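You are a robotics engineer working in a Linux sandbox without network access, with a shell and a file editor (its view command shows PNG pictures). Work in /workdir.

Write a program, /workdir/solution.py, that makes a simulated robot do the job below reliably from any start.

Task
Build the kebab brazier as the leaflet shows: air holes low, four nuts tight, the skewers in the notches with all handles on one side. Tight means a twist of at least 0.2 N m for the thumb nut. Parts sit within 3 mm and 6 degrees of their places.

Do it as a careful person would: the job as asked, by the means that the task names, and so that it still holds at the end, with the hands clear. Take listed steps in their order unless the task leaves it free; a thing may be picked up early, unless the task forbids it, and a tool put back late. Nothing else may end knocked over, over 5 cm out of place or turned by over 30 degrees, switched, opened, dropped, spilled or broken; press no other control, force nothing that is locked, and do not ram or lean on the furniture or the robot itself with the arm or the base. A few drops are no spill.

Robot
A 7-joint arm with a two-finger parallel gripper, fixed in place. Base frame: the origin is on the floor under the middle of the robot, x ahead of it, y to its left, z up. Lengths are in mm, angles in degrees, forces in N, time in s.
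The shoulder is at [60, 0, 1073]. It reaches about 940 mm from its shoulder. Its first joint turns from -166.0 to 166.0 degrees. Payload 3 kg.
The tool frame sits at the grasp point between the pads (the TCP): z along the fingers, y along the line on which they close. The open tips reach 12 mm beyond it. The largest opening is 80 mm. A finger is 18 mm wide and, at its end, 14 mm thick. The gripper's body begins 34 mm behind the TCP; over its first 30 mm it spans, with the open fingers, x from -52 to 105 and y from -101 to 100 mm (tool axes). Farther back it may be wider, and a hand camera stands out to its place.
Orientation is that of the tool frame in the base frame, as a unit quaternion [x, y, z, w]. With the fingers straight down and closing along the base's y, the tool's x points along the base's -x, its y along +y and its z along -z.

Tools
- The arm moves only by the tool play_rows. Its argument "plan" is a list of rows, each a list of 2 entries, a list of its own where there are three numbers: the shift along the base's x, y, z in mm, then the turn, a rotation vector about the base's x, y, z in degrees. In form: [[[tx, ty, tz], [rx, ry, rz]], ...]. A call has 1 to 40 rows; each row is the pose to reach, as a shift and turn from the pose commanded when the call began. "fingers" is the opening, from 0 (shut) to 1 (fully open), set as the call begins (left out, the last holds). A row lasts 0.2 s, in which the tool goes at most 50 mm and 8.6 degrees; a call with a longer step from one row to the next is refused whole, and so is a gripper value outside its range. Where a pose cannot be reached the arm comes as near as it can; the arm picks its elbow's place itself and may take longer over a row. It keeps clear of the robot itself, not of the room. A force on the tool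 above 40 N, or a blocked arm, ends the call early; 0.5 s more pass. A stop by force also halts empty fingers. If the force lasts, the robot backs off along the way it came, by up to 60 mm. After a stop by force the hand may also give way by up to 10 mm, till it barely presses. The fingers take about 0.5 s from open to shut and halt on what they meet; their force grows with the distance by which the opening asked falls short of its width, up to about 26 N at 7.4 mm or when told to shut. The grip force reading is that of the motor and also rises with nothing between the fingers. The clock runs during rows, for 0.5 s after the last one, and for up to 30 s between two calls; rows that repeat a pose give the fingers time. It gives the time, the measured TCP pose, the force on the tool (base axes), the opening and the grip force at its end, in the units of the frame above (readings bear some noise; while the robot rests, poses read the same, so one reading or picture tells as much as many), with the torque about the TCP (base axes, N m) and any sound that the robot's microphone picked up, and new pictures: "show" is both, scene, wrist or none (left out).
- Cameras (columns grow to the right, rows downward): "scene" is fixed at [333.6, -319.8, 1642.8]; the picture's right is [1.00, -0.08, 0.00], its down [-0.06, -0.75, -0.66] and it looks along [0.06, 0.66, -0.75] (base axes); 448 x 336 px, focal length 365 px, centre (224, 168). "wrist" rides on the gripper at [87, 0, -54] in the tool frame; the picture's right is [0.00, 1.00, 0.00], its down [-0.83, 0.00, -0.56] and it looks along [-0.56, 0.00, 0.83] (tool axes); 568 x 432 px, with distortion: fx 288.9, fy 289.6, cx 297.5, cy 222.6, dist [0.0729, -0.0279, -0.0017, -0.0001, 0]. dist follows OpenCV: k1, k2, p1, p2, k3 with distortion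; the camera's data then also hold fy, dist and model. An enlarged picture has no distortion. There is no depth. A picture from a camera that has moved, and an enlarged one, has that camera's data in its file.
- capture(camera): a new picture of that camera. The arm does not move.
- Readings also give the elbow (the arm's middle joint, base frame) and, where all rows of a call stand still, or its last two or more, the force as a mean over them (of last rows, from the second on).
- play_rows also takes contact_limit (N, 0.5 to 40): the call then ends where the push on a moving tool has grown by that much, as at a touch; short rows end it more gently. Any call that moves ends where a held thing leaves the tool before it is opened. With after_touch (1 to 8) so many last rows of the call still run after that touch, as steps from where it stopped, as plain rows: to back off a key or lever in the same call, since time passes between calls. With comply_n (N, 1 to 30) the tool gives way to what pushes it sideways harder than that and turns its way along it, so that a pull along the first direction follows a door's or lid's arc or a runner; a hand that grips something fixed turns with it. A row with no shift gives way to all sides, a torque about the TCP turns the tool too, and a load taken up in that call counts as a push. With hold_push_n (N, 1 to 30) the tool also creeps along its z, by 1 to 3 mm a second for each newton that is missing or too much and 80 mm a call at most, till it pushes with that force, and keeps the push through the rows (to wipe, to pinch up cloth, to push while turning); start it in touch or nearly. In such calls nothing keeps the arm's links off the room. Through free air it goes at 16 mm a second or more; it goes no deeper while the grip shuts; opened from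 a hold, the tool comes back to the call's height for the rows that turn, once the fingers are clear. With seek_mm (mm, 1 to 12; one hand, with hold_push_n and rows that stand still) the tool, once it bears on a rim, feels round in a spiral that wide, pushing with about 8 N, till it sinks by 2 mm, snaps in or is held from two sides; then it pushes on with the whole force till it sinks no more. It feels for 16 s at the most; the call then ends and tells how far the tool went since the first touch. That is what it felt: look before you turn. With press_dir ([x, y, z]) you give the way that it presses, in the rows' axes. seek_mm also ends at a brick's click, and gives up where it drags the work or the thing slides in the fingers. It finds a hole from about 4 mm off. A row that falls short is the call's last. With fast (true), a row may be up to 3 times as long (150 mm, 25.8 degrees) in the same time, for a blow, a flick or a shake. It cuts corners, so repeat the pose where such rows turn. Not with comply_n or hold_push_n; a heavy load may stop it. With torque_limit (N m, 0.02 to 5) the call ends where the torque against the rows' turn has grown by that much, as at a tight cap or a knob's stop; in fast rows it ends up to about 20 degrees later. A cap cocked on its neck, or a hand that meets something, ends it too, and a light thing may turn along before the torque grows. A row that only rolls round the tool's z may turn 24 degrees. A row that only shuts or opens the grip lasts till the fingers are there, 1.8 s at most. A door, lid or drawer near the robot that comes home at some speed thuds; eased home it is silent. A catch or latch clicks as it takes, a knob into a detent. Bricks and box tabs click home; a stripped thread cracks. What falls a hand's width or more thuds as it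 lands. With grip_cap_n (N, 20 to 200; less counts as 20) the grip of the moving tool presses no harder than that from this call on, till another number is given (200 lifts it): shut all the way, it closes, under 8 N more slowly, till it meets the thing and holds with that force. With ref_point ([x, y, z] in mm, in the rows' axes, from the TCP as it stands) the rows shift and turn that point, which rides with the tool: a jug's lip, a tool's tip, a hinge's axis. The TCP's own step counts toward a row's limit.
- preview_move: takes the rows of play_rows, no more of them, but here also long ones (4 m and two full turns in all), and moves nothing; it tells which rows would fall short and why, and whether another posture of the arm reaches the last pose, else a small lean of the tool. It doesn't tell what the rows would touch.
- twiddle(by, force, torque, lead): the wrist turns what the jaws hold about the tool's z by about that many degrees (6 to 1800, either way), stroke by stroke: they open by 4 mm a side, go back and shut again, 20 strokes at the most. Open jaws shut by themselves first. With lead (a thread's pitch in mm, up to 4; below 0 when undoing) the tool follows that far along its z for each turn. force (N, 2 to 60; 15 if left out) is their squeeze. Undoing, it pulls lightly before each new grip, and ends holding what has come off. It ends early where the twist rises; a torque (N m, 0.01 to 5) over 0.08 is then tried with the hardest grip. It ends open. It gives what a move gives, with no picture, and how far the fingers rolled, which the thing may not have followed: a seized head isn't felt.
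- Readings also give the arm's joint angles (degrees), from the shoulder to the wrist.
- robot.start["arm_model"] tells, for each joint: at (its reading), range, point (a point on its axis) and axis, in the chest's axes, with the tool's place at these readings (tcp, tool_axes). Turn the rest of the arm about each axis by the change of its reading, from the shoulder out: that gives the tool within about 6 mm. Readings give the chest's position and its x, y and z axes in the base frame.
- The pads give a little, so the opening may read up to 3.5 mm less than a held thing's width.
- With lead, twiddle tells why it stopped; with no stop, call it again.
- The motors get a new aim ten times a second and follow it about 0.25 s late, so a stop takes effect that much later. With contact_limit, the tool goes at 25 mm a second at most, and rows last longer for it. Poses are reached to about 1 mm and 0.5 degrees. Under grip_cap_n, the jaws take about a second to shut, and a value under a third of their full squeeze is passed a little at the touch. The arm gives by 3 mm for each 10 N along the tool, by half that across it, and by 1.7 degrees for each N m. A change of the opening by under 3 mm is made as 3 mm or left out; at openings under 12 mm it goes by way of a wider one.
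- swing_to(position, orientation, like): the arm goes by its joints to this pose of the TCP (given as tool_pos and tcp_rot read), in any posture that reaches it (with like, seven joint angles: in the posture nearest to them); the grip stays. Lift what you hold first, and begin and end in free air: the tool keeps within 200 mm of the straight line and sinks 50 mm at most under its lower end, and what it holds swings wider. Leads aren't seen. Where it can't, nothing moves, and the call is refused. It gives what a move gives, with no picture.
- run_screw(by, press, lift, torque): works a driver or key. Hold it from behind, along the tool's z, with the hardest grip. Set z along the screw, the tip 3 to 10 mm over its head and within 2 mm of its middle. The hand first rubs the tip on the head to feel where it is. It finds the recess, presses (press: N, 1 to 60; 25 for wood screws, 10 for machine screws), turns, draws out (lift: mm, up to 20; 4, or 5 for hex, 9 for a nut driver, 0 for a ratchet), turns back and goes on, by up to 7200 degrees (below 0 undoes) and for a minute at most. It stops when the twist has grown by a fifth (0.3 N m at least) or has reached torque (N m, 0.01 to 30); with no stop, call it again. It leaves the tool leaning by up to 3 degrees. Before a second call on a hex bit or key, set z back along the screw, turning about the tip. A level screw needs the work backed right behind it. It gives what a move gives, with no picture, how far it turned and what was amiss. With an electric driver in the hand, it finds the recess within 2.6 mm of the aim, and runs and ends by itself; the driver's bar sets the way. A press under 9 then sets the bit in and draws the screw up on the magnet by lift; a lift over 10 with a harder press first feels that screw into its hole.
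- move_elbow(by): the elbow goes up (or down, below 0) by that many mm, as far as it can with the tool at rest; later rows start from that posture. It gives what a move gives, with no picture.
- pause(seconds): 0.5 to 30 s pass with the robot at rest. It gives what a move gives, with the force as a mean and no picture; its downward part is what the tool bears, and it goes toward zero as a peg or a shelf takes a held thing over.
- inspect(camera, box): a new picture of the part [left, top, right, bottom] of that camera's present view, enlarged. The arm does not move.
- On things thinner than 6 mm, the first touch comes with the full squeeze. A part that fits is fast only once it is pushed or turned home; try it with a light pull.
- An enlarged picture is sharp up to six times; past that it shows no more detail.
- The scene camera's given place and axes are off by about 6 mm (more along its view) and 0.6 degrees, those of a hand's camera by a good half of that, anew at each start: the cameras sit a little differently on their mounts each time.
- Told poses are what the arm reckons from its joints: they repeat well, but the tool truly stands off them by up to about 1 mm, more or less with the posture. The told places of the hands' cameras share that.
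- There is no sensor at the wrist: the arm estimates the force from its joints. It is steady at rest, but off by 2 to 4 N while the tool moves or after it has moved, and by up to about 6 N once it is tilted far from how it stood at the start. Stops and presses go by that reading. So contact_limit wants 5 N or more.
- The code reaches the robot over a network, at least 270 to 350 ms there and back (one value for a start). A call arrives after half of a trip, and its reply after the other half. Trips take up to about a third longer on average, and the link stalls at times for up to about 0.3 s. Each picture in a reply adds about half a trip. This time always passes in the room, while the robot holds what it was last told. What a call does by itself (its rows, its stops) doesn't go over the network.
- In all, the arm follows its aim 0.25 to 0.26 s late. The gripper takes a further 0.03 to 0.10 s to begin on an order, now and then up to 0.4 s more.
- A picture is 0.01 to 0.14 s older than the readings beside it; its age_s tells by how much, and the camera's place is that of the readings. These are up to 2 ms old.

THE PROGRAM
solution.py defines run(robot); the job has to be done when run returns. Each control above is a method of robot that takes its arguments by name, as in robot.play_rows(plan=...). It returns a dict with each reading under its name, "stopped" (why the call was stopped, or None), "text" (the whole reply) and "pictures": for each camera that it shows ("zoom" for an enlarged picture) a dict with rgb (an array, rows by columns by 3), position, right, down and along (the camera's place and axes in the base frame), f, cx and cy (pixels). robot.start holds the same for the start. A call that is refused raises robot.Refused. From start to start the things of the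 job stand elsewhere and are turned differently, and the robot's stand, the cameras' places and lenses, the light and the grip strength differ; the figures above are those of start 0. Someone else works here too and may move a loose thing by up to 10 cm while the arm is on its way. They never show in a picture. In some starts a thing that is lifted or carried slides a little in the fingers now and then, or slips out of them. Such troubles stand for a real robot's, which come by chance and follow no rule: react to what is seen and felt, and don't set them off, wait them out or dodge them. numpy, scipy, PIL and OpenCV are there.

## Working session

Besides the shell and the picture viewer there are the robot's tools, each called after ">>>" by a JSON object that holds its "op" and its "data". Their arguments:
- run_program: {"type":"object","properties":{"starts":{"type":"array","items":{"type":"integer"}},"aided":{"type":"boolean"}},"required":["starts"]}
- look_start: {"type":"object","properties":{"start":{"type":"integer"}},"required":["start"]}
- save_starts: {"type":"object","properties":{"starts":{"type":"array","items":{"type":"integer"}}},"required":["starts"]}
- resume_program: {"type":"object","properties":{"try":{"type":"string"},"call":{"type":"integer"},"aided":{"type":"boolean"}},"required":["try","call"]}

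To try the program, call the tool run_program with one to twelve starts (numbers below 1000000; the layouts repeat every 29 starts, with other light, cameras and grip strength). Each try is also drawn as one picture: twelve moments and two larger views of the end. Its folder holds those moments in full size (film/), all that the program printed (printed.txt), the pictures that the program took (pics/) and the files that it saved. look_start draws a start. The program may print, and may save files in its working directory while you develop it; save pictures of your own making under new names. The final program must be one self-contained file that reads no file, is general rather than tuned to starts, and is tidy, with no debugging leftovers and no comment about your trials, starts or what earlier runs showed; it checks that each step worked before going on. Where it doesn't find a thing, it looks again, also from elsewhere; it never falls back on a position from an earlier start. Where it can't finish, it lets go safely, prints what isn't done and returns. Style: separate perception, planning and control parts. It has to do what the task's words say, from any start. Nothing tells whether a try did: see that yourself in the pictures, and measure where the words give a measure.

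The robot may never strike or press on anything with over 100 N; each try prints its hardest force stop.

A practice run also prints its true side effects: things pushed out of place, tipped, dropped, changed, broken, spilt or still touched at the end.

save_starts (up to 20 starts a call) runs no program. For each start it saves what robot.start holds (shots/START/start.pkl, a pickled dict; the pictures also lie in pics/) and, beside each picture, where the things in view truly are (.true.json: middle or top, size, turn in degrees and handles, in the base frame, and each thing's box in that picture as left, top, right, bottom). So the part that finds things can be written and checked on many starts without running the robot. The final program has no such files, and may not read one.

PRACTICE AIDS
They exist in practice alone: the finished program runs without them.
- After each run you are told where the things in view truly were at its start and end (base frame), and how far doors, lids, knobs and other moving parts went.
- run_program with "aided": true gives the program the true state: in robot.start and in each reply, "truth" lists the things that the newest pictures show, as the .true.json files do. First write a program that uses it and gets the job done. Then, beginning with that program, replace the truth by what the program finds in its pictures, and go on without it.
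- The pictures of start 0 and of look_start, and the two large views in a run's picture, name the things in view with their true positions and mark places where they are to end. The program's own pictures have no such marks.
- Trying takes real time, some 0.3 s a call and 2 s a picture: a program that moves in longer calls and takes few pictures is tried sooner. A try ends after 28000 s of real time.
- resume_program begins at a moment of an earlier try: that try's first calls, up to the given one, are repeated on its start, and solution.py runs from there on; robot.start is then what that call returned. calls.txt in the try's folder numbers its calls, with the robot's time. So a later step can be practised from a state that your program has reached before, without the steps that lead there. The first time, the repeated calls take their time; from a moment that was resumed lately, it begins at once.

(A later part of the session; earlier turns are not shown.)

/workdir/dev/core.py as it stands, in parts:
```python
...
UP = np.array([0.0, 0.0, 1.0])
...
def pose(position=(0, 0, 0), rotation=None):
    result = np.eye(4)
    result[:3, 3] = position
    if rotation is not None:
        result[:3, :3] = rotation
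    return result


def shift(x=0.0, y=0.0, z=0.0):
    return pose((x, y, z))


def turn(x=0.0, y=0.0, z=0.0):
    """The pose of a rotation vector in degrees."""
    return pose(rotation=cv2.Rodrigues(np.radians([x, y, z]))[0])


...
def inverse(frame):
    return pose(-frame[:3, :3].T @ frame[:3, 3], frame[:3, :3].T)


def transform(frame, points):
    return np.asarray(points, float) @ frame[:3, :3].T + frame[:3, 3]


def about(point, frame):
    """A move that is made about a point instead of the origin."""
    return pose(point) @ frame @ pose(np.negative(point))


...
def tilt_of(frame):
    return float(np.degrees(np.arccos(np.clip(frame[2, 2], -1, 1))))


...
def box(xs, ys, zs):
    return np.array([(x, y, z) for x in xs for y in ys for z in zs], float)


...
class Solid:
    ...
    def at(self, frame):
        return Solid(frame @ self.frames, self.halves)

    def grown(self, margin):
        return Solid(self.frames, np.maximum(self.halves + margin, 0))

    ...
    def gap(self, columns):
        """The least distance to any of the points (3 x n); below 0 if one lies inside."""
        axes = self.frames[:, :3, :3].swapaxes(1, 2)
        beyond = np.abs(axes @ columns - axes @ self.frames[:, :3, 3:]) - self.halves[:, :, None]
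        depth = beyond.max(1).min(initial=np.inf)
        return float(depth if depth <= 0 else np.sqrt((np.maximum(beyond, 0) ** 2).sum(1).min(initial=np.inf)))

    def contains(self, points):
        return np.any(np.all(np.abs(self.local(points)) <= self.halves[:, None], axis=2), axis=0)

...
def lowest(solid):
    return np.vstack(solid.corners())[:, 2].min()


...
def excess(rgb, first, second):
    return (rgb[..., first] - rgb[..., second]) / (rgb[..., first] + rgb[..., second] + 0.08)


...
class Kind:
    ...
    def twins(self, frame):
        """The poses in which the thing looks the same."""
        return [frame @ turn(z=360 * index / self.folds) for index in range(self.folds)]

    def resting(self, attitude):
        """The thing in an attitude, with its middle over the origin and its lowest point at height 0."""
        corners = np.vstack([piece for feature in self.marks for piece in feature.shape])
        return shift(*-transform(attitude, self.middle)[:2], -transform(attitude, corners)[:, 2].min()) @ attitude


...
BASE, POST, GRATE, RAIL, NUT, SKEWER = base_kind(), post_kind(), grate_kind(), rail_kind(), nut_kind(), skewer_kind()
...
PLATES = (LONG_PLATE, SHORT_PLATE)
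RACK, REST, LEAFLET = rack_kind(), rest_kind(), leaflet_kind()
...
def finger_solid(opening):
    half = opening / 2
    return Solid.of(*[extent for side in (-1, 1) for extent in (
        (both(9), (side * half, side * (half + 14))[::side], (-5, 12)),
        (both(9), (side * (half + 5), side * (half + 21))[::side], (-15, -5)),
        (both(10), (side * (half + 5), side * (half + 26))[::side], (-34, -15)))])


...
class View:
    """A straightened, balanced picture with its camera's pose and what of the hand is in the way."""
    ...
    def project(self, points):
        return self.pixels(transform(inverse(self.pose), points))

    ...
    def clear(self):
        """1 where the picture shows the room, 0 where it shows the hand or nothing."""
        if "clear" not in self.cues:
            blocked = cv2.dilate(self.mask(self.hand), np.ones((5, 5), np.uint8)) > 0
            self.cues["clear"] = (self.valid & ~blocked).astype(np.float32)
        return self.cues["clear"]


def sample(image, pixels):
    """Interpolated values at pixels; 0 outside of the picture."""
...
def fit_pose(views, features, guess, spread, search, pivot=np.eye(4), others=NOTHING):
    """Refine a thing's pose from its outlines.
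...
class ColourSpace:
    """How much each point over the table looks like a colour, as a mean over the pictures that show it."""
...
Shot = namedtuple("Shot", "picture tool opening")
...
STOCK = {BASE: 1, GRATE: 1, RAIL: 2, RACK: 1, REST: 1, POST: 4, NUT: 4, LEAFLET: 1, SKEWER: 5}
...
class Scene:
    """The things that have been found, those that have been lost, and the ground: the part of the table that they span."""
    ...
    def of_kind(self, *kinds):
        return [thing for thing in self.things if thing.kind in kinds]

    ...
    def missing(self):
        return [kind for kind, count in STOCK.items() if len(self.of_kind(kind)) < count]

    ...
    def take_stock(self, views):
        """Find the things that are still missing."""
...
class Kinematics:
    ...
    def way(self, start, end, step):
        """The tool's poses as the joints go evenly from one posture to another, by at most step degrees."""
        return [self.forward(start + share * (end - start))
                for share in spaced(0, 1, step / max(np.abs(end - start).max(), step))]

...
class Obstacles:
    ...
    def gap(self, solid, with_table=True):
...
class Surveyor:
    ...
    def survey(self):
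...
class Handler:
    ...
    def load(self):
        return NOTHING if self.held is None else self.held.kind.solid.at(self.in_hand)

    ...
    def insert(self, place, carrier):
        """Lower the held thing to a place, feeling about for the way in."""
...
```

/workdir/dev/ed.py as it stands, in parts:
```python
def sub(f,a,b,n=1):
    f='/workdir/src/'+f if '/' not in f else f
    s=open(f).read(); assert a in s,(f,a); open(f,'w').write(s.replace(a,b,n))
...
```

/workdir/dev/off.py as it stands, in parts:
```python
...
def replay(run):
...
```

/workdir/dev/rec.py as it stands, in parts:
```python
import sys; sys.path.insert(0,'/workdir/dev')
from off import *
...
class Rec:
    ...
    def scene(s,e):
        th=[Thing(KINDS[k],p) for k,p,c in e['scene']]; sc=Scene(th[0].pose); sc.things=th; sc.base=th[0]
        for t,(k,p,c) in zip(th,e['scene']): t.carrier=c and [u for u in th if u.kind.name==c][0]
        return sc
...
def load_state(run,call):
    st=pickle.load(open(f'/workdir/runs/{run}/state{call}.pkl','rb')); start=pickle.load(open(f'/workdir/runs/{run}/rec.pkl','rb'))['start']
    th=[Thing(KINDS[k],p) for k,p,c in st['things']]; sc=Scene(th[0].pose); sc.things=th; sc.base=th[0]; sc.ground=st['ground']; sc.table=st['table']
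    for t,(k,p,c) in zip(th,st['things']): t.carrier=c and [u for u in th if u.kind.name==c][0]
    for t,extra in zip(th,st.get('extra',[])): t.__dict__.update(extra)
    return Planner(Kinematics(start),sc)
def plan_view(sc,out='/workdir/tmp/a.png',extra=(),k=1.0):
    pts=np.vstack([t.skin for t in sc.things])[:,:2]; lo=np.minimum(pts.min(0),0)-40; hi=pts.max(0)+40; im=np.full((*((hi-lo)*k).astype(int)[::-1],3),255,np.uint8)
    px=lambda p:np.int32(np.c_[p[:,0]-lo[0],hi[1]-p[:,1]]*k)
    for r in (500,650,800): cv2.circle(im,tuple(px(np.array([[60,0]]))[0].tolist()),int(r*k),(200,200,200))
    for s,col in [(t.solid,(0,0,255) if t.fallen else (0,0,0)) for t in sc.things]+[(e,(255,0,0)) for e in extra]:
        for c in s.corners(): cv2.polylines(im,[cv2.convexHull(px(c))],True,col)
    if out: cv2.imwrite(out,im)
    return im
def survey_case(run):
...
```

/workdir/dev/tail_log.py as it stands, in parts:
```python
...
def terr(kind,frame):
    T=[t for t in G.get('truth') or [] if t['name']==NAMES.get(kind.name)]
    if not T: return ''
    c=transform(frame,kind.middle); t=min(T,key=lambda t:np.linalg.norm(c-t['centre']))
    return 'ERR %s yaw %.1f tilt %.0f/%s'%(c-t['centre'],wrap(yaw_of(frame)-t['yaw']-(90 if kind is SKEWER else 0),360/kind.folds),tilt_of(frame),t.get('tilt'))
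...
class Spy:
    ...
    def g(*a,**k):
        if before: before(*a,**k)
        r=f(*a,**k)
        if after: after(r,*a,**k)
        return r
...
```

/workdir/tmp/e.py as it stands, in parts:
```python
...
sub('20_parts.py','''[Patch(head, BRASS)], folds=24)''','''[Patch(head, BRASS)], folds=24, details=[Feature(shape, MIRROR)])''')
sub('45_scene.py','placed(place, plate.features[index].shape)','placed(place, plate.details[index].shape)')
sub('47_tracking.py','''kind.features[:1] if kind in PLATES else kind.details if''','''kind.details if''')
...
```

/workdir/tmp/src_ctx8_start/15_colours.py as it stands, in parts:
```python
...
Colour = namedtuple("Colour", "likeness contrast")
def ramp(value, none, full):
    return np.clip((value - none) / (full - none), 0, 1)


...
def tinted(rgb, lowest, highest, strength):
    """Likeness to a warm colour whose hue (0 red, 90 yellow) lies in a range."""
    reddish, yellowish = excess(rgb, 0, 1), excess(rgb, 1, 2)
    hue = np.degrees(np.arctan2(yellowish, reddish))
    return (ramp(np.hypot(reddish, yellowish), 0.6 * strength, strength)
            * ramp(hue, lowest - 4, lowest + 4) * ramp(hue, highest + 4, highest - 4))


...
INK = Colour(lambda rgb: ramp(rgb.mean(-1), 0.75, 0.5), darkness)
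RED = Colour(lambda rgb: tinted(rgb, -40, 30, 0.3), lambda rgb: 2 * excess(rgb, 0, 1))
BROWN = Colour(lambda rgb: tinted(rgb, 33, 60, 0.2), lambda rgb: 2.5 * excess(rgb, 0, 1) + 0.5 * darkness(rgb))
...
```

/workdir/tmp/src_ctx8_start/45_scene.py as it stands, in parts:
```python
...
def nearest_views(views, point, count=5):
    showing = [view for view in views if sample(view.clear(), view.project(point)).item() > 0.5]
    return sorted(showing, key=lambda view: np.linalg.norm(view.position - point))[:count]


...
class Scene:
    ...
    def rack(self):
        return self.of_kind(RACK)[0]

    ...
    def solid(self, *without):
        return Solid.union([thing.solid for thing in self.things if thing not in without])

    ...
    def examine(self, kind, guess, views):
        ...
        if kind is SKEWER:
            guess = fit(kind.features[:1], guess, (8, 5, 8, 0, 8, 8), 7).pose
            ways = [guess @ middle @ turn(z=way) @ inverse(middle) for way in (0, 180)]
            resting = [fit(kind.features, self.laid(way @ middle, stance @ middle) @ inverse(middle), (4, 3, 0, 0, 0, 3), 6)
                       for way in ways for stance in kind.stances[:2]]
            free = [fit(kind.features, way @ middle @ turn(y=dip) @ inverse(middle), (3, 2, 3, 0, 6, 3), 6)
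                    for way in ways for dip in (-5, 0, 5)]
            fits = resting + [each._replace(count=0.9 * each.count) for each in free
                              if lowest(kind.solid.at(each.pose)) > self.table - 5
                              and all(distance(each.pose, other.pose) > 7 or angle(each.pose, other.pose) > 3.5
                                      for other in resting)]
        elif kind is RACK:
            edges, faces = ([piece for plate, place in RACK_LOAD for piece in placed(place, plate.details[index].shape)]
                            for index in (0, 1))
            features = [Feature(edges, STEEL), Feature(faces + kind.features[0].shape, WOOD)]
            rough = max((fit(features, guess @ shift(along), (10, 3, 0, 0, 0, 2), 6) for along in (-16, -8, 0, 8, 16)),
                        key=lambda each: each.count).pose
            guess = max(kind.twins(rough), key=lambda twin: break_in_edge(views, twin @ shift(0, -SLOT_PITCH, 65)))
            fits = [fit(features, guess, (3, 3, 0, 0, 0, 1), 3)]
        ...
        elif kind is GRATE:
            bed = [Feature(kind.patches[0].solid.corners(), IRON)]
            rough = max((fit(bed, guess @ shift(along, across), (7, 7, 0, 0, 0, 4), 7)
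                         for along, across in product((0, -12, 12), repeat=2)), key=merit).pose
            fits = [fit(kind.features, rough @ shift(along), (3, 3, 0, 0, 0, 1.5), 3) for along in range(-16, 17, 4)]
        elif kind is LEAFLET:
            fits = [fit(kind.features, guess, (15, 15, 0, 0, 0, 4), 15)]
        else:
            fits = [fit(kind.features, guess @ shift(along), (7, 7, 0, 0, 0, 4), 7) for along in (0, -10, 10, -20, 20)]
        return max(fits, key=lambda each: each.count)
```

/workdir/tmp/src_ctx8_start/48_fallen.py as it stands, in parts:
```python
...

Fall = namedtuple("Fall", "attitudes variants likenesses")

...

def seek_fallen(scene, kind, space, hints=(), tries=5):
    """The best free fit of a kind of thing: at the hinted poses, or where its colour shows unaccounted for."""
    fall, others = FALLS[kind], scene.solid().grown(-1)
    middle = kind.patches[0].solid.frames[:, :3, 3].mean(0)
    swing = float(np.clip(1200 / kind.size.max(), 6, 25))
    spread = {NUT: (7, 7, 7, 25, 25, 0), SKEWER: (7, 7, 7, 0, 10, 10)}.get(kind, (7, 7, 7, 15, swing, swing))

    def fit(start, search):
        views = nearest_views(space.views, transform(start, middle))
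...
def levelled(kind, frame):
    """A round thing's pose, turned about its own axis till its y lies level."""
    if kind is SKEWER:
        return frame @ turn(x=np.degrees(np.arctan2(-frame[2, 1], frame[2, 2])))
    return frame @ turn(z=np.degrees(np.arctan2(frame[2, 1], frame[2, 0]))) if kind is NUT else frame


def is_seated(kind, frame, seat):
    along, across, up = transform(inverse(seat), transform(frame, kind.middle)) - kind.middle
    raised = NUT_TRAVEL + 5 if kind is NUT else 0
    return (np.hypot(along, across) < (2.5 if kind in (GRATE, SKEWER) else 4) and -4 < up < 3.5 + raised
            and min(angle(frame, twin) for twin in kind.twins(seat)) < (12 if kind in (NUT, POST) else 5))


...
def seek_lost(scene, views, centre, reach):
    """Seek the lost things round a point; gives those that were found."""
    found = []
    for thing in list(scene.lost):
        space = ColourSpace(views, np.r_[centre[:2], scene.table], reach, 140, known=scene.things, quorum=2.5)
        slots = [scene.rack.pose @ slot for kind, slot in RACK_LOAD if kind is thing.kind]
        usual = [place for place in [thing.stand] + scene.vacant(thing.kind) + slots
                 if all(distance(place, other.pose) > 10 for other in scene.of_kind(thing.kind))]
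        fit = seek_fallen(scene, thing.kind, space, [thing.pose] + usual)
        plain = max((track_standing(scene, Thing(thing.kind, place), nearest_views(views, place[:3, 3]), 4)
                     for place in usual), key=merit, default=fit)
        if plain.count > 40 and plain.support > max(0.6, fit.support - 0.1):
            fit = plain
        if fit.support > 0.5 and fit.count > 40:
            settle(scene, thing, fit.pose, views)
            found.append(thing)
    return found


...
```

```bash
cd /workdir && cat > tmp/c1.py <<'E'
import sys,glob; sys.path.insert(0,'/workdir/dev')
from rec import *
def stats(name,vs,things):
    out=[]
    for kind,pts in ((POST,box((-5,5),(-5,5),(25,40,55))),(SKEWER,box((-105,-90,-70),[0],[2])),(RACK,box((-80,0,80),(-48,48),[20])),(REST,box((-60,0,60),(-55,55),[21])),(NUT,box((-9,9),(-9,9),[20]))):
        c=[]
        for k,p in things:
            if k==kind.name:
                P=transform(p,pts)
                for v in vs:
                    px=v.project(P); ok=sample(v.clear(),px)[0]>.99; c+=list(sample(cv2.GaussianBlur(v.rgb,(0,0),.7),px)[0][ok])
        if not c: out.append(kind.name[:4]+' -'); continue
        c=np.array(c); r,y=excess(c,0,1),excess(c,1,2); h=np.degrees(np.arctan2(y,r)); s=np.hypot(r,y); g=s>.15
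        out.append('%s h%s s%.2f'%(kind.name[:4]+kind.name[-1],np.percentile(h[g],(15,50,85)).round().astype(int) if g.any() else '',np.median(s)))
    print(name,np.round(255*0+1/np.array(bal)).astype(int),' '.join(out),flush=True)
for run in sys.argv[1:]:
    if run[:3] in('018','019'):
        vs,corr,bal,B,st=replay(run); things=pickle.load(open(f'/workdir/tmp/scene{run.split("start")[-1]}.pkl','rb'))[3]
    else:
        R,vs,st,T=survey_case(run); bal=st['bal']; things=[(k,p) for k,p,c in st['things']]
    stats(run[4:],vs[:13],things)
E
export OMP_NUM_THREADS=1; (python3 tmp/c1.py $(cd runs; ls -d 018_*) 037_start31 037_start33 037_start34 > tmp/o1 & python3 tmp/c1.py $(cd runs; ls -d 019_*) 037_start35 037_start38 037_start40 029_start29 > tmp/o2; wait; cat tmp/o1 tmp/o2)
```

```text
start0 [143 140 126] postt h[18 23 27] s0.52 skewr h[33 36 39] s0.16 rackk h[67 68 69] s0.34 skewt h[65 66 66] s0.25 nutt h[70 73 75] s0.14
start1 [183 170 152] postt h[21 28 40] s0.48 skewr h[37 43 54] s0.23 rackk h[69 69 70] s0.43 skewt h[62 62 64] s0.21 nutt h[69 73 76] s0.19
start2 [177 163 147] postt h[14 26 34] s0.49 skewr h[37 49 54] s0.29 rackk h[70 70 70] s0.42 skewt h[61 62 65] s0.21 nutt h[68 73 75] s0.15
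start3 [164 157 143] postt h[15 24 30] s0.50 skewr h[38 48 51] s0.29 rackk h[64 68 69] s0.39 skewt h[63 65 66] s0.26 nutt h[69 74 78] s0.20
start4 [167 166 153] postt h[11 23 29] s0.48 skewr h[35 43 51] s0.18 rackk h[67 70 70] s0.40 skewt h[63 63 64] s0.21 nutt h[72 74 77] s0.19
start5 [168 160 143] postt h[23 30 40] s0.53 skewr h[39 48 55] s0.26 rackk h[69 70 70] s0.43 skewt h[62 63 64] s0.22 nutt h[70 71 73] s0.10
start6 [167 157 141] postt h[14 27 35] s0.57 skewr h[35 44 51] s0.19 rackk h[68 69 70] s0.43 skewt h[62 64 66] s0.28 nutt h[70 72 74] s0.15
start7 [161 158 146] postt h[11 21 29] s0.43 skewr h[45 50 52] s0.30 rackk h[68 68 69] s0.37 skewt h s0.03 nutt h[71 74 77] s0.20
start8 [191 180 165] postt h[16 26 37] s0.56 skewr h[37 45 52] s0.23 rackk h[67 69 70] s0.41 skewt h[58 58 62] s0.17 nutt h[68 72 78] s0.14
start9 [159 154 140] postt h[11 20 27] s0.45 skewr h[41 49 53] s0.26 rackk h[70 70 70] s0.39 skewt h[61 62 64] s0.19 nutt h[69 74 80] s0.15
start31 [158 149 131] postt h[ 8 20 28] s0.43 skewr h[43 49 52] s0.27 rackk h[68 70 70] s0.38 skewt h[65 66 67] s0.26 nutt h[72 74 78] s0.25
start33 [146 139 122] postt h[12 26 36] s0.50 skewr h[39 44 54] s0.20 rackk h[70 71 72] s0.44 skewt h[66 67 67] s0.26 nutt h[71 76 78] s0.27
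start34 [158 150 131] postt h[25 34 41] s0.50 skewr h[41 48 57] s0.27 rackk h[69 71 72] s0.46 skewt h[64 64 66] s0.25 nutt h[70 73 75] s0.11
start10 [177 162 142] postt h[20 27 33] s0.52 skewr h[44 51 53] s0.30 rackk h[69 69 70] s0.39 skewt h[64 67 68] s0.33 nutt h[70 71 72] s0.08
start11 [178 165 147] postt h[14 22 28] s0.43 skewr h[45 49 51] s0.27 rackk h[66 68 68] s0.34 skewt h[61 61 63] s0.19 nutt h[69 72 76] s0.15
start12 [143 135 122] postt h[15 24 31] s0.49 skewr h[41 47 52] s0.26 rackk h[68 69 70] s0.40 skewt h[61 62 63] s0.20 nutt h[71 73 78] s0.21
start13 [157 153 140] postt h[17 23 30] s0.45 skewr h[40 47 51] s0.27 rackk h[64 68 69] s0.34 skewt h[63 64 65] s0.22 nutt h[69 70 72] s0.13
start14 [148 145 132] postt h[20 28 33] s0.51 skewr h[39 48 53] s0.27 rackk h[70 70 70] s0.41 skewt h[63 64 65] s0.22 nutt h[70 76 80] s0.21
start15 [158 150 136] postt h[19 28 38] s0.51 skewr h[36 48 53] s0.24 rackk h[68 70 70] s0.40 skewt h[64 65 66] s0.23 nutt h[70 75 77] s0.17
start16 [165 162 145] postt h[20 26 40] s0.49 skewr h[40 43 51] s0.21 rackk h[68 71 72] s0.42 skewt h[63 65 65] s0.24 nutt h[73 75 77] s0.17
start17 [152 155 142] postt h[13 21 27] s0.47 skewr h[41 45 51] s0.24 rackk h[65 69 70] s0.36 skewt h[63 64 66] s0.25 nutt h[70 76 78] s0.14
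start18 [169 156 136] postt h[22 38 45] s0.59 skewr h[38 51 56] s0.32 rackk h[66 71 72] s0.46 skewt h[63 65 67] s0.26 nutt h[69 74 78] s0.17
start19 [173 164 148] postt h[14 24 29] s0.49 skewr h[35 49 52] s0.25 rackk h[66 68 69] s0.39 skewt h[63 65 67] s0.23 nutt h[69 73 78] s0.18
start35 [185 169 146] postt h[15 30 44] s0.63 skewr h[38 47 57] s0.24 rackk h[67 71 71] s0.49 skewt h[61 64 67] s0.27 nutt h[68 72 74] s0.12
start38 [170 164 149] postt h[10 20 30] s0.47 skewr h[40 48 53] s0.23 rackk h[69 70 70] s0.40 skewt h[61 62 65] s0.19 nutt h[73 76 79] s0.17
start40 [164 151 133] postt h[17 23 30] s0.49 skewr h[46 49 52] s0.29 rackk h[64 70 70] s0.40 skewt h[62 64 65] s0.23 nutt h[72 73 78] s0.22
start29 [165 162 150] postt h[23 27 33] s0.52 skewr h[34 39 42] s0.16 rackk h[68 68 68] s0.35 skewt h[62 63 64] s0.20 nutt h[70 72 74] s0.11
```

```bash
cd /workdir && cat >> dev/rec.py <<'E'
def any_survey(run):
    if run[:3] in('018','019'):
        corr,bal,B,things,st=pickle.load(open(f'/workdir/tmp/scene{run.split("start")[-1]}.pkl','rb'))
        shots=[Shot(*s) for s in pickle.load(open(f'/workdir/runs/{run}/survey.pkl','rb'))['shots']]
        return [View(x.picture,corr,bal,finger_solid(x.opening).at(x.tool)) for x in shots],B,st['truth']
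    R,vs,st,T=survey_case(run); return vs,st['things'][0][1],T
E
cat > tmp/d8.py <<'E'
import sys; sys.path.insert(0,'/workdir/dev')
from rec import *
L=[]
oe=Scene.examine
def ex(s,k,g,v):
    f=oe(s,k,g,v); L.append((k,SC.get(id(g),0),f)); return f
Scene.examine=ex
os_=ColourSpace.search; SC={}; KEEP=[]
def se(s,p,*a,**k):
    r=os_(s,p,*a,**k); KEEP.append(r); SC.update({id(g):x for x,g in r}); return r
ColourSpace.search=se
for run in sys.argv[1:]:
    vs,B,T=any_survey(run); L.clear(); sc=Scene(B); sc.take_stock(vs[:13]); m=sc.missing()
    if m and len(vs)>13: sc.take_stock(vs)
    out=[]
    for k in STOCK:
        good=[(s,f.support) for kk,s,f in L if kk is k and any(t.pose is f.pose for t in sc.things)]; bad=[(s,f.support) for kk,s,f in L if kk is k and not any(t.pose is f.pose for t in sc.things)]
        if good: out.append('%s %d/%d'%(k.name[:3]+k.name[-1],100*min(g[0] for g in good),100*min(g[1] for g in good))+(' (%d:%d)'%(len(bad),100*max(b[1] for b in bad)) if bad else ''))
    E=['%s %s'%(t.kind.name,e.round(1)) for t in sc.things for e in [terr(t.kind,t.pose,T)] if e is not None and (np.linalg.norm(e[:3])>2.5 or abs(e[3])>2)]
    print(run[9:],' '.join(out),[k.name for k in m] or '',[k.name for k in sc.missing()] or '',*E,flush=True)
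E
cat > dev/par2.sh <<'E'
#!/bin/bash
# usage: par2.sh script args...  (splits the args over two cores)
export OMP_NUM_THREADS=1 OPENBLAS_NUM_THREADS=1; s=$1; shift; A=(); B=(); i=0
for x in "$@"; do if ((i++%2)); then B+=($x); else A+=($x); fi; done
python3 $s "${A[@]}" > /workdir/tmp/o1 2>&1 & python3 $s "${B[@]}" > /workdir/tmp/o2 2>&1; wait; cat /workdir/tmp/o1 /workdir/tmp/o2
E
chmod +x dev/par2.sh
python3 - <<'E'
import sys; sys.path.insert(0,'/workdir/dev')
from ed import *
sub('15_colours.py','RED = Colour(lambda rgb: tinted(rgb, -40, 30, 0.3), lambda rgb: 2 * excess(rgb, 0, 1))','RED = Colour(lambda rgb: np.maximum(tinted(rgb, -40, 28, 0.3), ramp(excess(rgb, 0, 1), 0.27, 0.36)),\n             lambda rgb: 2 * excess(rgb, 0, 1))')
E
python3 dev/build.py dev/tail_log.py; time dev/par2.sh tmp/d8.py $(cd runs; ls -d 018_* 019_* 037_*) 029_start29
```

```text
built 2425 lines
0 grae 67/72 rail 88/86 rack 60/76 sket 52/53 post 68/80 nutt 66/68 leat 63/58 sker 51/81  
2 grae 65/73 rail 78/93 rack 60/71 sket 40/63 post 56/74 nutt 42/66 leat 61/62 sker 73/57  
4 grae 68/72 rail 89/94 rack 67/66 sket 50/51 post 65/73 nutt 56/62 leat 67/86 sker 73/72  
6 grae 72/75 rail 84/95 rack 59/65 sket 47/59 post 67/82 nutt 66/65 leat 67/91 sker 77/74  
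8 grae 57/70 rail 83/94 rack 61/74 sket 42/56 post 65/72 nutt 52/68 leat 63/66 sker 71/76   long plate [ 1.5 -2.3  0.5 -0.3]
10 grae 62/71 rail 78/95 rack 57/67 sket 47/59 post 66/75 nutt 58/65 leat 68/72 sker 66/61  
12 grae 65/72 rail 90/91 rack 56/65 sket 48/63 post 66/75 nutt 64/69 leat 65/87 sker 78/79  
14 grae 69/75 rail 85/95 rack 63/68 sket 47/53 post 63/76 nutt 66/71 leat 62/90 sker 72/58  
16 grae 70/78 rail 91/93 rack 59/71 sket 48/51 post 59/79 nutt 60/64 leat 64/84 sker 62/69  
18 grae 50/72 rail 73/80 rack 64/77 sket 44/57 post 63/82 nutt 62/67 leat 64/72 sker 52/63  
31 grae 67/74 rail 78/96 rack 60/73 sket 50/66 post 61/76 nutt 63/73 leat 64/69 sker 75/63  
34 grae 65/71 rail 74/92 rack 69/71 sket 56/53 post 59/80 nutt 58/61 leat 61/74 sker 63/65   skewer [-2.8  2.6 -0.4 -0.6]
38 grae 75/77 rail 91/93 rack 60/76 sket 46/52 post 62/79 nutt 63/69 leat 64/94 sker 76/57  
29 grae 63/70 rail 88/88 rack 70/75 sket 44/54 post 68/84 nutt 56/64 leat 61/67 sker 65/82  
1 grae 69/75 rail 77/95 rack 59/77 sket 48/49 post 63/78 nutt 58/68 leat 64/75 sker 72/69   post [0.4 0.8 0.6 2.1]
3 grae 73/79 rail 87/95 rack 56/75 sket 51/64 post 70/78 nutt 64/68 leat 69/70 sker 77/66  
5 grae 65/71 rail 78/90 rack 65/69 sket 48/56 post 61/75 nutt 54/66 leat 59/86 sker 71/57  
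7 grae 72/70 rail 87/91 rack 65/70 sket 40/61 post 62/72 nutt 52/68 leat 70/87 sker 68/64  
9 grae 74/72 rail 91/92 rack 57/73 sket 41/53 post 62/78 nutt 62/67 leat 66/97 sker 75/66  
11 grae 60/73 rail 90/92 rack 49/70 sket 39/57 post 63/71 nutt 59/71 leat 63/74 sker 68/64  
13 grae 67/73 rail 93/86 rack 62/69 sket 43/53 post 64/75 nutt 63/68 leat 65/96 sker 74/64  
15 grae 59/71 rail 89/93 rack 62/71 sket 47/48 post 66/79 nutt 67/65 leat 64/93 sker 73/62   skewer [-0.7  2.8 -0.5  1.2]
17 grae 75/73 rail 89/93 rack 64/75 sket 43/60 post 63/80 nutt 68/67 leat 70/86 sker 78/81  
19 grae 71/77 rail 85/92 rack 62/69 sket 51/56 post 67/79 nutt 70/74 leat 67/64 sker 74/74  
33 grae 68/72 rail 85/95 rack 55/67 sket 55/61 post 62/76 nutt 75/62 leat 68/75 sker 63/73  
35 grae 61/75 rail 57/94 rack 57/67 sket 25/53 (3:32) post 63/81 nutt 60/65 leat 68/88 sker 51/62 ['skewer rest'] 
40 grae 57/70 rail 84/91 rack 47/76 sket 45/60 post 63/70 nutt 72/70 leat 68/82 sker 74/71  
real	2m58.517s
user	5m47.247s
sys	0m2.138s
```

```bash
cd /workdir && grep -n "skewer" runs/037_start38/out.txt | head -40 | cut -c1-170; python3 - <<'E'
import sys; sys.path.insert(0,'/workdir/dev')
from rec import *
for st in (39,598):
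    pl=load_state('037_start38',st); Bi=inverse(pl.scene.base.pose)
    print([(transform(Bi,t.centre).round().tolist(),round(tilt_of(t.pose))) for t in pl.scene.of_kind(SKEWER,REST)])
plan_view(pl.scene)
E
```

```text
252:1521 PLAN #522 seat skewer [249.   2.  24.] -> [-76. -24.  89.] w16 x-70 p0 r0>p0 r0 t0 cost 1 open 26.0 29.0
253:1526   see #525 skewer 133/138 [-0.6 -0.6  0.  -0.1] ERR [ 0.2 -1.2  0.6] yaw -0.1 tilt 0/0
254:1529   see #527 skewer 147/163 [-0.2  0.1  0.  -0. ] ERR [-0.  -1.2  0.6] yaw -0.1 tilt 0/0
259:1552   see #541 skewer 135/146 [ 0.5  0.3  0.  -0. ] ERR [-0.3 -1.   0.1] yaw -0.1 tilt 0/0
260:1552 PLAN #541 seat skewer [293.   4.  24.] -> [-38. -24.  89.] w16 x-70 p0 r0>p0 r0 t0 cost 2 open 26.0 25.0
261:1556   see #544 skewer 132/138 [-1.1 -0.3  0.  -0.1] ERR [-0.2 -1.2  0.6] yaw -0.2 tilt 0/0
262:1559   see #546 skewer 146/166 [-0.2  0.3  0.   0. ] ERR [-0.6 -1.1  0.6] yaw -0.2 tilt 0/0
267:1584   see #560 skewer 134/146 [ 0.8 -0.4  0.   0. ] ERR [ 0.4 -1.4  0.1] yaw -0.1 tilt 0/0
268:1584 PLAN #560 seat skewer [337.   4.  24.] -> [  0. -24.  89.] w16 x-70 p0 r0>p0 r0 t0 cost 2 open 36.0 25.0
269:1588   see #563 skewer 132/138 [-1.1 -0.2  0.   0. ] ERR [-0.6 -0.6  0.6] yaw -0.2 tilt 0/0
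270:1591   see #565 skewer 143/164 [-0.1  0.   0.   0. ] ERR [-0.7 -0.7  0.6] yaw -0.1 tilt 0/0
275:1614   see #579 skewer 136/145 [ 0.6 -0.   0.  -0.2] ERR [-0.3 -0.8  0.1] yaw -0.3 tilt 0/0
276:1614 PLAN #579 seat skewer [205.   2.  24.] -> [ 38. -23.  89.] w16 x-105 p-6 r0>p-6 r0 t0 cost 13 open 36.0 25.0
277:1618   see #582 skewer 106/114 [-0.8 -0.9  0.  -0.2] ERR [-0.2 -0.9  0.6] yaw -0.2 tilt 0/0
278:1621   see #584 skewer 95/123 [-0.9  0.4  0.  -0. ] ERR [-1.1 -1.2  0.6] yaw -0.2 tilt 0/0
283:1645   see #598 skewer 91/107 [ 1.1 -0.4  0.   0. ] ERR [ 0.2 -1.5  0.1] yaw -0.4 tilt 0/0
284:1645 PLAN #598 seat skewer [433.  13.  11.] -> [ 76. -23.  89.] w5 x45 p-19 r0>p-21 r0 t0 cost 20 open 15.0 18.0
285:1650   see #601 skewer 117/127 [-1.3  1.2  0.1  0.3] ERR [ 0.3 -0.8  5.5] yaw -0.0 tilt 2/15
286:1653   see #603 skewer 107/177 [ 1.5 -0.  -0.1  0.1] ERR [-0.7 -1.8  5.5] yaw 0.1 tilt 2/15
287:1663 SETBACK #608 the fingers did not close on the skewer [array([435.,  13.,  11.])]
288:1686 REVIEW #622 skewer
289:1686   chk skewer rest 698/1051 [0.6 0.8 0.  0. ] 
290:1686   seek skewer 318/463
291:1686   chk skewer 35/457 [ 3.3 -6.5 -0.2 -0.8] ERR [  4.3 -10.1   5.5] yaw 173.3 tilt 2/120
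292:1686   chk skewer 0/0 [0. 0. 0. 0.] ERR [ 26.8 -28.1   0.1] yaw -0.1 tilt 0/0
293:1686   FOUND skewer [415.  12.  13.] tilt 2 None ERR [-3.3  1.5  7.5] yaw 174.6 tilt 2/120
294:1686 PLAN #622 seat skewer [415.  12.  13.] -> [ 76. -23.  89.] w5 x5 p30 r0>p32 r0 t0 cost 23 open 15.0 18.0
295:1692   see #625 skewer 122/158 [-0.   3.   0.   1.6] ERR [-1.  -0.4  7.5] yaw 176.2 tilt 2/120
296:1695   see #627 skewer 170/217 [-0.5  0.2  0.   0.1] ERR [-0.5 -0.2  7.5] yaw 176.2 tilt 2/120
297:1704 SETBACK #632 the fingers did not close on the skewer [array([418.,  12.,  13.])]
298:1732 REVIEW #646 skewer
299:1732   chk skewer rest 688/1072 [ 0.  -0.1  0.  -0. ] 
300:1732   seek skewer 315/455
301:1732   chk skewer 199/460 [ 0.6 -2.4 -0.  -0.3] ERR [ 1.3 -3.2  7.5] yaw 179.9 tilt 2/135
302:1732   chk skewer 0/0 [0. 0. 0. 0.] ERR [ 26.8 -28.1   0.1] yaw -0.1 tilt 0/0
303:1732   FOUND skewer [414.  12.   2.] tilt 4 None ERR [ 0.2 -2.1 -4. ] yaw 178.9 tilt 4/135
304:1732 SETBACK #646 no skewer can be taken [array([414.,  12.,   2.])]
305:1757 REVIEW #658 skewer
306:1757   chk skewer rest 671/1074 [-0.2  0.2  0.   0. ] 
307:1757   seek skewer 325/454
[([297.0, 16.0, 11.0], 0), ([433.0, 11.0, 11.0], 2), ([293.0, 3.0, 24.0], 0), ([205.0, 1.0, 24.0], 0), ([337.0, 3.0, 24.0], 0), ([249.0, 2.0, 24.0], 0)]
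[([297.0, 17.0, 11.0], 0), ([433.0, 13.0, 11.0], 2), ([-76.0, -24.0, 89.0], 0), ([-38.0, -24.0, 89.0], 0), ([0.0, -23.0, 89.0], 0), ([38.0, -25.0, 89.0], 0)]
```

```bash
cd /workdir && cat dev/tail_edge.py tmp/r1.py; cut -c1-170 runs/036_start0/out.txt | head -70
```

```text
def lay(self,kind):
    h=self.handler; t=self.scene.loose(kind)[0]; plan=self.planner.at_step(kind).direct(t)
    spot=next(self.planner.berths(t,kind.resting(turn(x=90))))
    h.grasp(plan); h.lift(t)
    tool=min((tw@inverse(h.in_hand) for tw in kind.twins(spot@shift(0,30,3)@turn(x=18))),key=lambda x:self.planner.strain(x) if self.planner.strain(x) is not None else 99)
    tool=max((spot@turn(z=y)@shift(0,30,3)@turn(x=18)@inverse(h.in_hand) for y in (0,180)),key=lambda x:self.planner.strain(x) is not None)
    h.travel(self.planner.aloft(tool,h.load)); h.slide(tool); h.release(80); h.rise(); t.fallen=True
    self.look_into(t); return t
def old(self):
    h=self.handler; a=self.arm; kind=SHORT_PLATE; t=lay(self,kind); flat=kind.resting(turn(x=90))
    for pitch,mode in [(0,'push'),(20,'push'),(45,'push'),(0,'plain'),(20,'plain'),(45,'plain'),(0,'cap')]:
        c=t.centre; t.pose=min((level_pose(c[0],c[1],self.scene.table,yaw_of(t.pose))@kind.resting(turn(x=s)) for s in (90,-90)),key=lambda f:angle(f,t.pose))
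        G_=[g._replace(tool=inverse(flat)@g.tool,sink=2.5) for g in grips(60,[(0,0.7,0)],[pitch],yaws=(0,180),exact=False)]
        picks=[(g,self.planner.pick(t,g,Obstacles(self.scene))) for g in G_]; picks=[p for p in picks if p[1]]
        if not picks: P('no pick',pitch); continue
        g,pick=min(picks,key=lambda p:p[1].cost); plan=Plan(TURN,t,g,pick,pick,t,0)
        try:
            tool=h.reach(plan); tip=lambda:round(lowest(finger_solid(60).at(a.pose))-740,2)
            P('TRY',pitch,mode,'tips',tip(),bool(a.stopped),np.array(G['rep']['wrist_force']))
            if mode=='high': a.slide(shift(z=1.2)@a.aim)
            if mode=='push':
                a.play([a.aim]*3,hold_push_n=6,press_dir=[0,0,-1]); a.aim=a.pose.copy(); P('  pushed',tip(),np.array(G['rep']['wrist_force']))
                a.play([a.aim]*6,opening=0,hold_push_n=6,press_dir=[0,0,-1]); a.aim=a.pose.copy()
            elif mode=='cap': a.play([a.aim]*8,opening=0,grip_cap_n=20)
            else: a.set_opening(0)
            P('  shut',a.opening,tip(),np.array(G['rep']['wrist_force'])); z=a.aim.copy()
            a.slide(shift(z=25)@a.aim,40); P('  up',a.opening); self.eye.look()
            if a.opening>50: a.slide(shift(z=1)@z,30,contact_limit=6); a.set_opening(78)
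            h.rise()
        except Setback as s: P('SETBACK',s); h.rise()
        t.stand=t.pose; self.look_into(t)
def build(self):
    for kind in (SHORT_PLATE,LONG_PLATE):
        t=lay(self,kind)
        for _ in range(6):
            plan=self.planner.aside(t) if t.fallen else None
            if plan is None: P('NO PLAN' if t.fallen else 'DONE'); break
            try: self.handler.carry_out(plan)
            except Setback as s: self.note(s); self.clear_hand()
            self.look_into(t); self.suspects=[]
            if t.carrier is self.scene.rack and tilt_of(t.pose)<12: t.fallen=False
Builder.build=build
import sys; sys.path.insert(0,'/workdir/dev')
from rec import *
R=Rec(sys.argv[1]); sc,views,t,truth=review_case(R,int(sys.argv[2])); p0=t.pose.copy()
f=track_standing(sc,t,views,4); print('standing',f[1:],terr(t.kind,f.pose,truth))
review(sc,views,t); print(terr(t.kind,t.pose,truth),tilt_of(t.pose))
ims=[]
for v in views:
    im=show(v,2); o=sc.solid(t).grown(-1); draw(im,v,t.kind.marks,p0,2,(0,255,0),o); draw(im,v,t.kind.marks,t.pose,2,(0,0,255),o); ims.append(crop(im,v,t.centre,130,2))
grid(ims,2)
  78   see #42 short plate 130/142 [-0.3  0.1  0.   0.1] ERR [-0.9  0.1 -0.4] yaw 0.5 tilt 0/0
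  80   see #44 short plate 155/176 [ 0.3 -0.1  0.  -0.1] ERR [-0.8 -0.2 -0.4] yaw 0.4 tilt 0/0
  86   grasped 2.2
 120 REVIEW #67 short plate
 120   chk base 69/87 [ 0.3  0.2  0.  -0. ] 
 120   chk skewer rest 401/726 [-0.4  0.2  0.  -0. ] 
 120   chk skewer 208/245 [ 0.7 -0.1  0.  -0.1] ERR [1.5 2.  0.1] yaw 0.5 tilt 0/0
 120   chk skewer 202/260 [-1.4  0.1  0.2  0.1] ERR [ 0.1  0.6 -1.2] yaw 0.3 tilt 7/7
 120   seek short plate 268/335
 120   chk short plate 70/280 [-2.3  4.5 -1.4  0.8] ERR [12.9 16.1 30.1] yaw 0.9 tilt 18/90
 120   chk short plate 0/0 [0. 0. 0. 0.] ERR [  77.2 -168.7   12.6] yaw -84.9 tilt 0/0
 120   chk short plate 93/268 [-3.2  0.6  0.  -1. ] ERR [-159.6  -64.9   46.6] yaw 89.1 tilt 0/90
 120   chk short plate 0/0 [0. 0. 0. 0.] ERR [-83.8  97.8  -0.4] yaw 0.4 tilt 0/0
 120   FOUND short plate [181. 155.   2.] tilt 94 None ERR [-0.4  0.   1. ] yaw -0.0 tilt 94/90
 120 NO PLAN
 128   see #70 long plate 265/282 [ 0.3  0.3  0.  -0. ] ERR [ 0.   0.3 -0.4] yaw 0.4 tilt 0/0
 130   see #72 long plate 352/388 [ 0.7 -0.2  0.   0.1] ERR [ 0.4 -0.3 -0.4] yaw 0.4 tilt 0/0
 136   grasped 2.4
 175 REVIEW #95 long plate
 175   chk base 170/241 [ 0.2 -0.2  0.   0. ] 
 175   chk rack 1547/2008 [ 0.7  0.4  0.  -0.1] 
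 175   chk grate 969/1257 [0.6 0.3 0.  0.3] ERR [-0.3  0.7 -0.9] yaw 0.2 tilt 0/0
 175   chk long plate 406/406 [-0.9 -0.   0.   0.2] ERR [-0.2  0.9 -0.4] yaw 0.5 tilt 0/0
 175   chk short plate 277/408 [-2.  -4.7  0.   0.2] ERR [-2.2 -1.4 -0.4] yaw 0.5 tilt 0/5
 175   chk post 121/150 [-0.1  0.5  0.  -0.9] ERR [-0.3  1.  -0.4] yaw -0.5 tilt 0/0
 175   seek long plate 531/675
 175   chk long plate 220/628 [-1.   5.  -1.5  2.2] ERR [ 13.9 -14.   33.9] yaw 0.4 tilt 16/90
 175   chk long plate 12/241 [2.1 4.  0.  0.4] ERR [  25.1 -230.7   46.6] yaw 88.5 tilt 0/90
 175   chk long plate 219/590 [-3.1 -0.1  0.  -0.1] ERR [  96.3 -152.1   46.6] yaw 88.0 tilt 0/90
 175   chk long plate 260/662 [-0.7  3.7  0.  -0.1] ERR [-29.2 -24.   -0.4] yaw 0.2 tilt 0/0
 175   FOUND long plate [-180.   95.    2.] tilt 91 None ERR [-0.6  1.   0.3] yaw 0.4 tilt 91/90
 175 PLAN #95 turn long plate [-150.   96.    2.] -> [-301.  108.  113.] w60 x-25 p-10 r0>p80 r0 t90 cost 60 open 70.0 73.0
 184   see #98 long plate 135/171 [-0.2  0.   0.2 -0. ] ERR [-0.7  1.2  0.3] yaw 0.5 tilt 91/90
 186   see #100 long plate 221/274 [ 0.1 -0.  -0.1 -0. ] ERR [-0.7  1.1  0.3] yaw 0.5 tilt 91/90
 194   grasped 59.6
 204   rack #109 80/86 [-1.4 -1.2  0.5]
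 206   held #111 259/320 [-0.9  0.   0.1  0.7 -0.1 -0.2] ERR [-0.4  0.7 -1.5] yaw -4.4 tilt 90/90
 214   lower 6 gap -1.3 F [ 2.3 -1.3 -3.2] o 59.5 
 247 REVIEW #131 long plate
 247   chk rack 1671/2432 [ 1.   0.9  0.  -0.3] 
 247   chk long plate 690/878 [ 0.2  0.1  0.  -0.3] ERR [-0.6  1.  -0.4] yaw 0.3 tilt 0/0
 247   chk short plate 291/412 [-0.4 -0.1  0.  -0.1] ERR [-2.9 -1.  -0.4] yaw 0.5 tilt 0/6
 247   seek long plate 85/98
 247   chk long plate 137/604 [ 0.   1.2  0.3 -0. ] ERR [-8.7 -7.9  0.6] yaw 89.5 tilt 90/90
 247   chk long plate 61/104 [-2.7  4.   0.  -0.1] ERR [  69.7 -308.3  -64.4] yaw -85.0 tilt 0/90
 247   chk long plate 96/194 [-0.  -0.8  0.  -0.1] ERR [ 145.9 -235.7  -64.4] yaw -85.0 tilt 0/90
 247   chk long plate 234/858 [ 0.8 -3.1  0.  -0.6] ERR [-34.  -29.4  -0.4] yaw -0.1 tilt 0/0
 247   FOUND long plate [-307. -142.   23.] tilt 32 None ERR [-210.  -157.8  -89.7] yaw -86.7 tilt 32/90
 247 PLAN #131 turn long plate [-307. -158.   -3.] -> [-350.  112.    5.] w3 x36 p-12 r31>p-13 r0 t0 cost 17 open 23.0 16.0
 261   see #134 long plate 24/103 [-1.5 -0.2  0.1 -0.3] ERR [-208.8 -158.8  -89.7] yaw -87.0 tilt 32/90
 261 SETBACK #134 the long plate is not where it was [array([-307., -142.,   23.])]
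 281 REVIEW #146 long plate
 281   chk grate 2434/3150 [-0.4  0.2  0.  -0.1] ERR [ 0.   0.3 -0.9] yaw 0.2 tilt 0/0
 281   chk rail 477/501 [-0.   0.2  0.   0. ] ERR [ 0.3  0.8 -0.4] yaw -0.4 tilt 0/0
 281   chk rail 439/556 [ 0.   0.2  0.  -0.1] ERR [ 0.1  0.2 -0.4] yaw -0.4 tilt 0/0
 281   seek long plate 368/593
 281   chk long plate 84/414 [ 3.9 -1.1  0.8 -0.7] ERR [-211.5 -154.2  -89.7] yaw -87.5 tilt 32/90
 281   chk long plate 0/41 [0. 0. 0. 0.] ERR [  68.8 -313.1  -64.4] yaw -84.9 tilt 0/90
 281   chk long plate 0/0 [0. 0. 0. 0.] ERR [ 146.5 -235.2  -64.4] yaw -84.9 tilt 0/90
 281   chk long plate 15/20 [ 0.  -2.   0.  -0.2] ERR [-33.7 -28.1  -0.4] yaw 0.3 tilt 0/0
 281   FOUND long plate [-318. -197.   17.] tilt 74 None ERR [-256.1 -189.   -95. ] yaw -87.1 tilt 74/90
 281 PLAN #146 turn long plate [-318. -225.    9.] -> [-301.  108.  113.] w60 x0 p-22 r16>p70 r0 t90 cost 35 open 70.0 73.0
 301   see #149 long plate 85/129 [-0.2  0.4 -1.4 -0.3] ERR [-256.6 -190.6  -95. ] yaw -88.3 tilt 74/90
 303   see #151 long plate 118/184 [ 2.5  0.1 -0.1  0. ] ERR [-258.4 -188.8  -95. ] yaw -88.1 tilt 74/90
 317 SETBACK #157 the fingers did not close on the long plate [array([-319., -198.,   17.])]
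 340 REVIEW #172 long plate
 340   chk grate 2529/3177 [ 0.2 -0.4  0.  -0. ] ERR [ 0.1  0.8 -0.9] yaw 0.1 tilt 0/0
 340   chk rail 463/502 [ 0.1 -0.5  0.  -0.4] ERR [-0.5  0.1 -0.4] yaw 0.2 tilt 0/0
 340   chk rail 31/500 [ 0.9 -3.1  0.  -1.2] ERR [-14.1 -11.1  -0.4] yaw 0.4 tilt 0/0
 340   seek long plate 358/691
```

```bash
cd /workdir && python3 - <<'E'
import sys; sys.path.insert(0,'/workdir/dev')
from ed import *
sub('48_fallen.py','Fall = namedtuple("Fall", "attitudes variants likenesses")','Fall = namedtuple("Fall", "attitudes variants likenesses")')
sub('48_fallen.py','''def seek_fallen(''','''REPOSES = {POST: [POST.resting(turn(y=90))], GRATE: [], SKEWER: SKEWER.stances[:1],
           RAIL: [RAIL.resting(turn(x=roll)) for roll in (90, 124)],
           NUT: [NUT.resting(turn(y=tilt)) for tilt in (73, 180)],
           **{kind: [kind.resting(turn(x=90))] for kind in PLATES}}


def seek_fallen(''')
sub('48_fallen.py','''def is_seated(''','''def reposed(scene, kind, fit, views):
    """A fit set down on the bare table in an attitude that is stable there, if the pictures agree."""
    others, frame = scene.solid().grown(-1), levelled(kind, fit.pose)
    centre = transform(frame, kind.middle)
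    for repose in REPOSES[kind]:
        upward = max((twin[:3, :3] @ repose[2, :3] for twin in kind.twins(frame)), key=lambda way: way[2])
        drop = centre[2] - scene.table - transform(repose, kind.middle)[2]
        if upward[2] > 0.95 and abs(drop) < 12:
            laid = shift(z=-drop) @ about(centre, turn(*np.degrees(np.cross(upward, UP)))) @ frame
            level = fit_pose(nearest_views(views, centre), kind.marks, laid, (6, 6, 0, 0, 0, 5), 6,
                             inverse(laid) @ pose(centre - drop * UP), others)
            if level.count > 0.75 * fit.count and not others.grown(-2).contains(transform(level.pose, kind.skin)).any():
                return level
    return fit


def is_seated(''')
sub('48_fallen.py','''        fit = seek_fallen(scene, thing.kind, space, [thing.pose] + usual)
''','''        leaning = [about(thing.stand[:3, 3] * (1, 1, 0) + scene.table * UP, turn(*lean * scene.rack.pose[:3, 0])) @ thing.stand
                   for lean in (2.5, -2.5, 5, -5) if thing.carrier is scene.rack]
        fit = reposed(scene, thing.kind, seek_fallen(scene, thing.kind, space, [thing.pose] + usual + leaning), views)
''')
sub('48_fallen.py','''        if fit.support > 0.5 and fit.count > 40:''','''        if fit.support > 0.5 and fit.count > max(40, 0.6 * thing.kind.size.max()):''')
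sub('45_scene.py','''                              if lowest(kind.solid.at(each.pose)) > self.table - 5
''','''                              if lowest(kind.solid.at(each.pose)) > self.table - 5
                              and others.gap(transform(each.pose, kind.skin).T) < 5
''')
sub('45_scene.py','''            fits = [fit(kind.features, guess @ shift(along), (7, 7, 0, 0, 0, 4), 7) for along in (0, -10, 10, -20, 20)]''','''            fits = [fit(kind.features, guess @ shift(along, across), (7, 7, 0, 0, 0, 4), 7)
                    for along, across in product((0, -10, 10, -20, 20), (0, -8, 8) if kind is REST else [0])]''')
E
python3 dev/build.py dev/tail_log.py; python3 tmp/d8.py 037_start35; python3 tmp/q2.py 036_start0 95
```

```text
built 2451 lines
35 grae 61/75 rail 57/94 rack 57/67 sket 47/53 post 63/81 nutt 60/65 leat 68/88 sker 51/62  
None 0.06175112724304199
0 242 False if not self.is_handy(tool):
0 96 False if body < 3:
```

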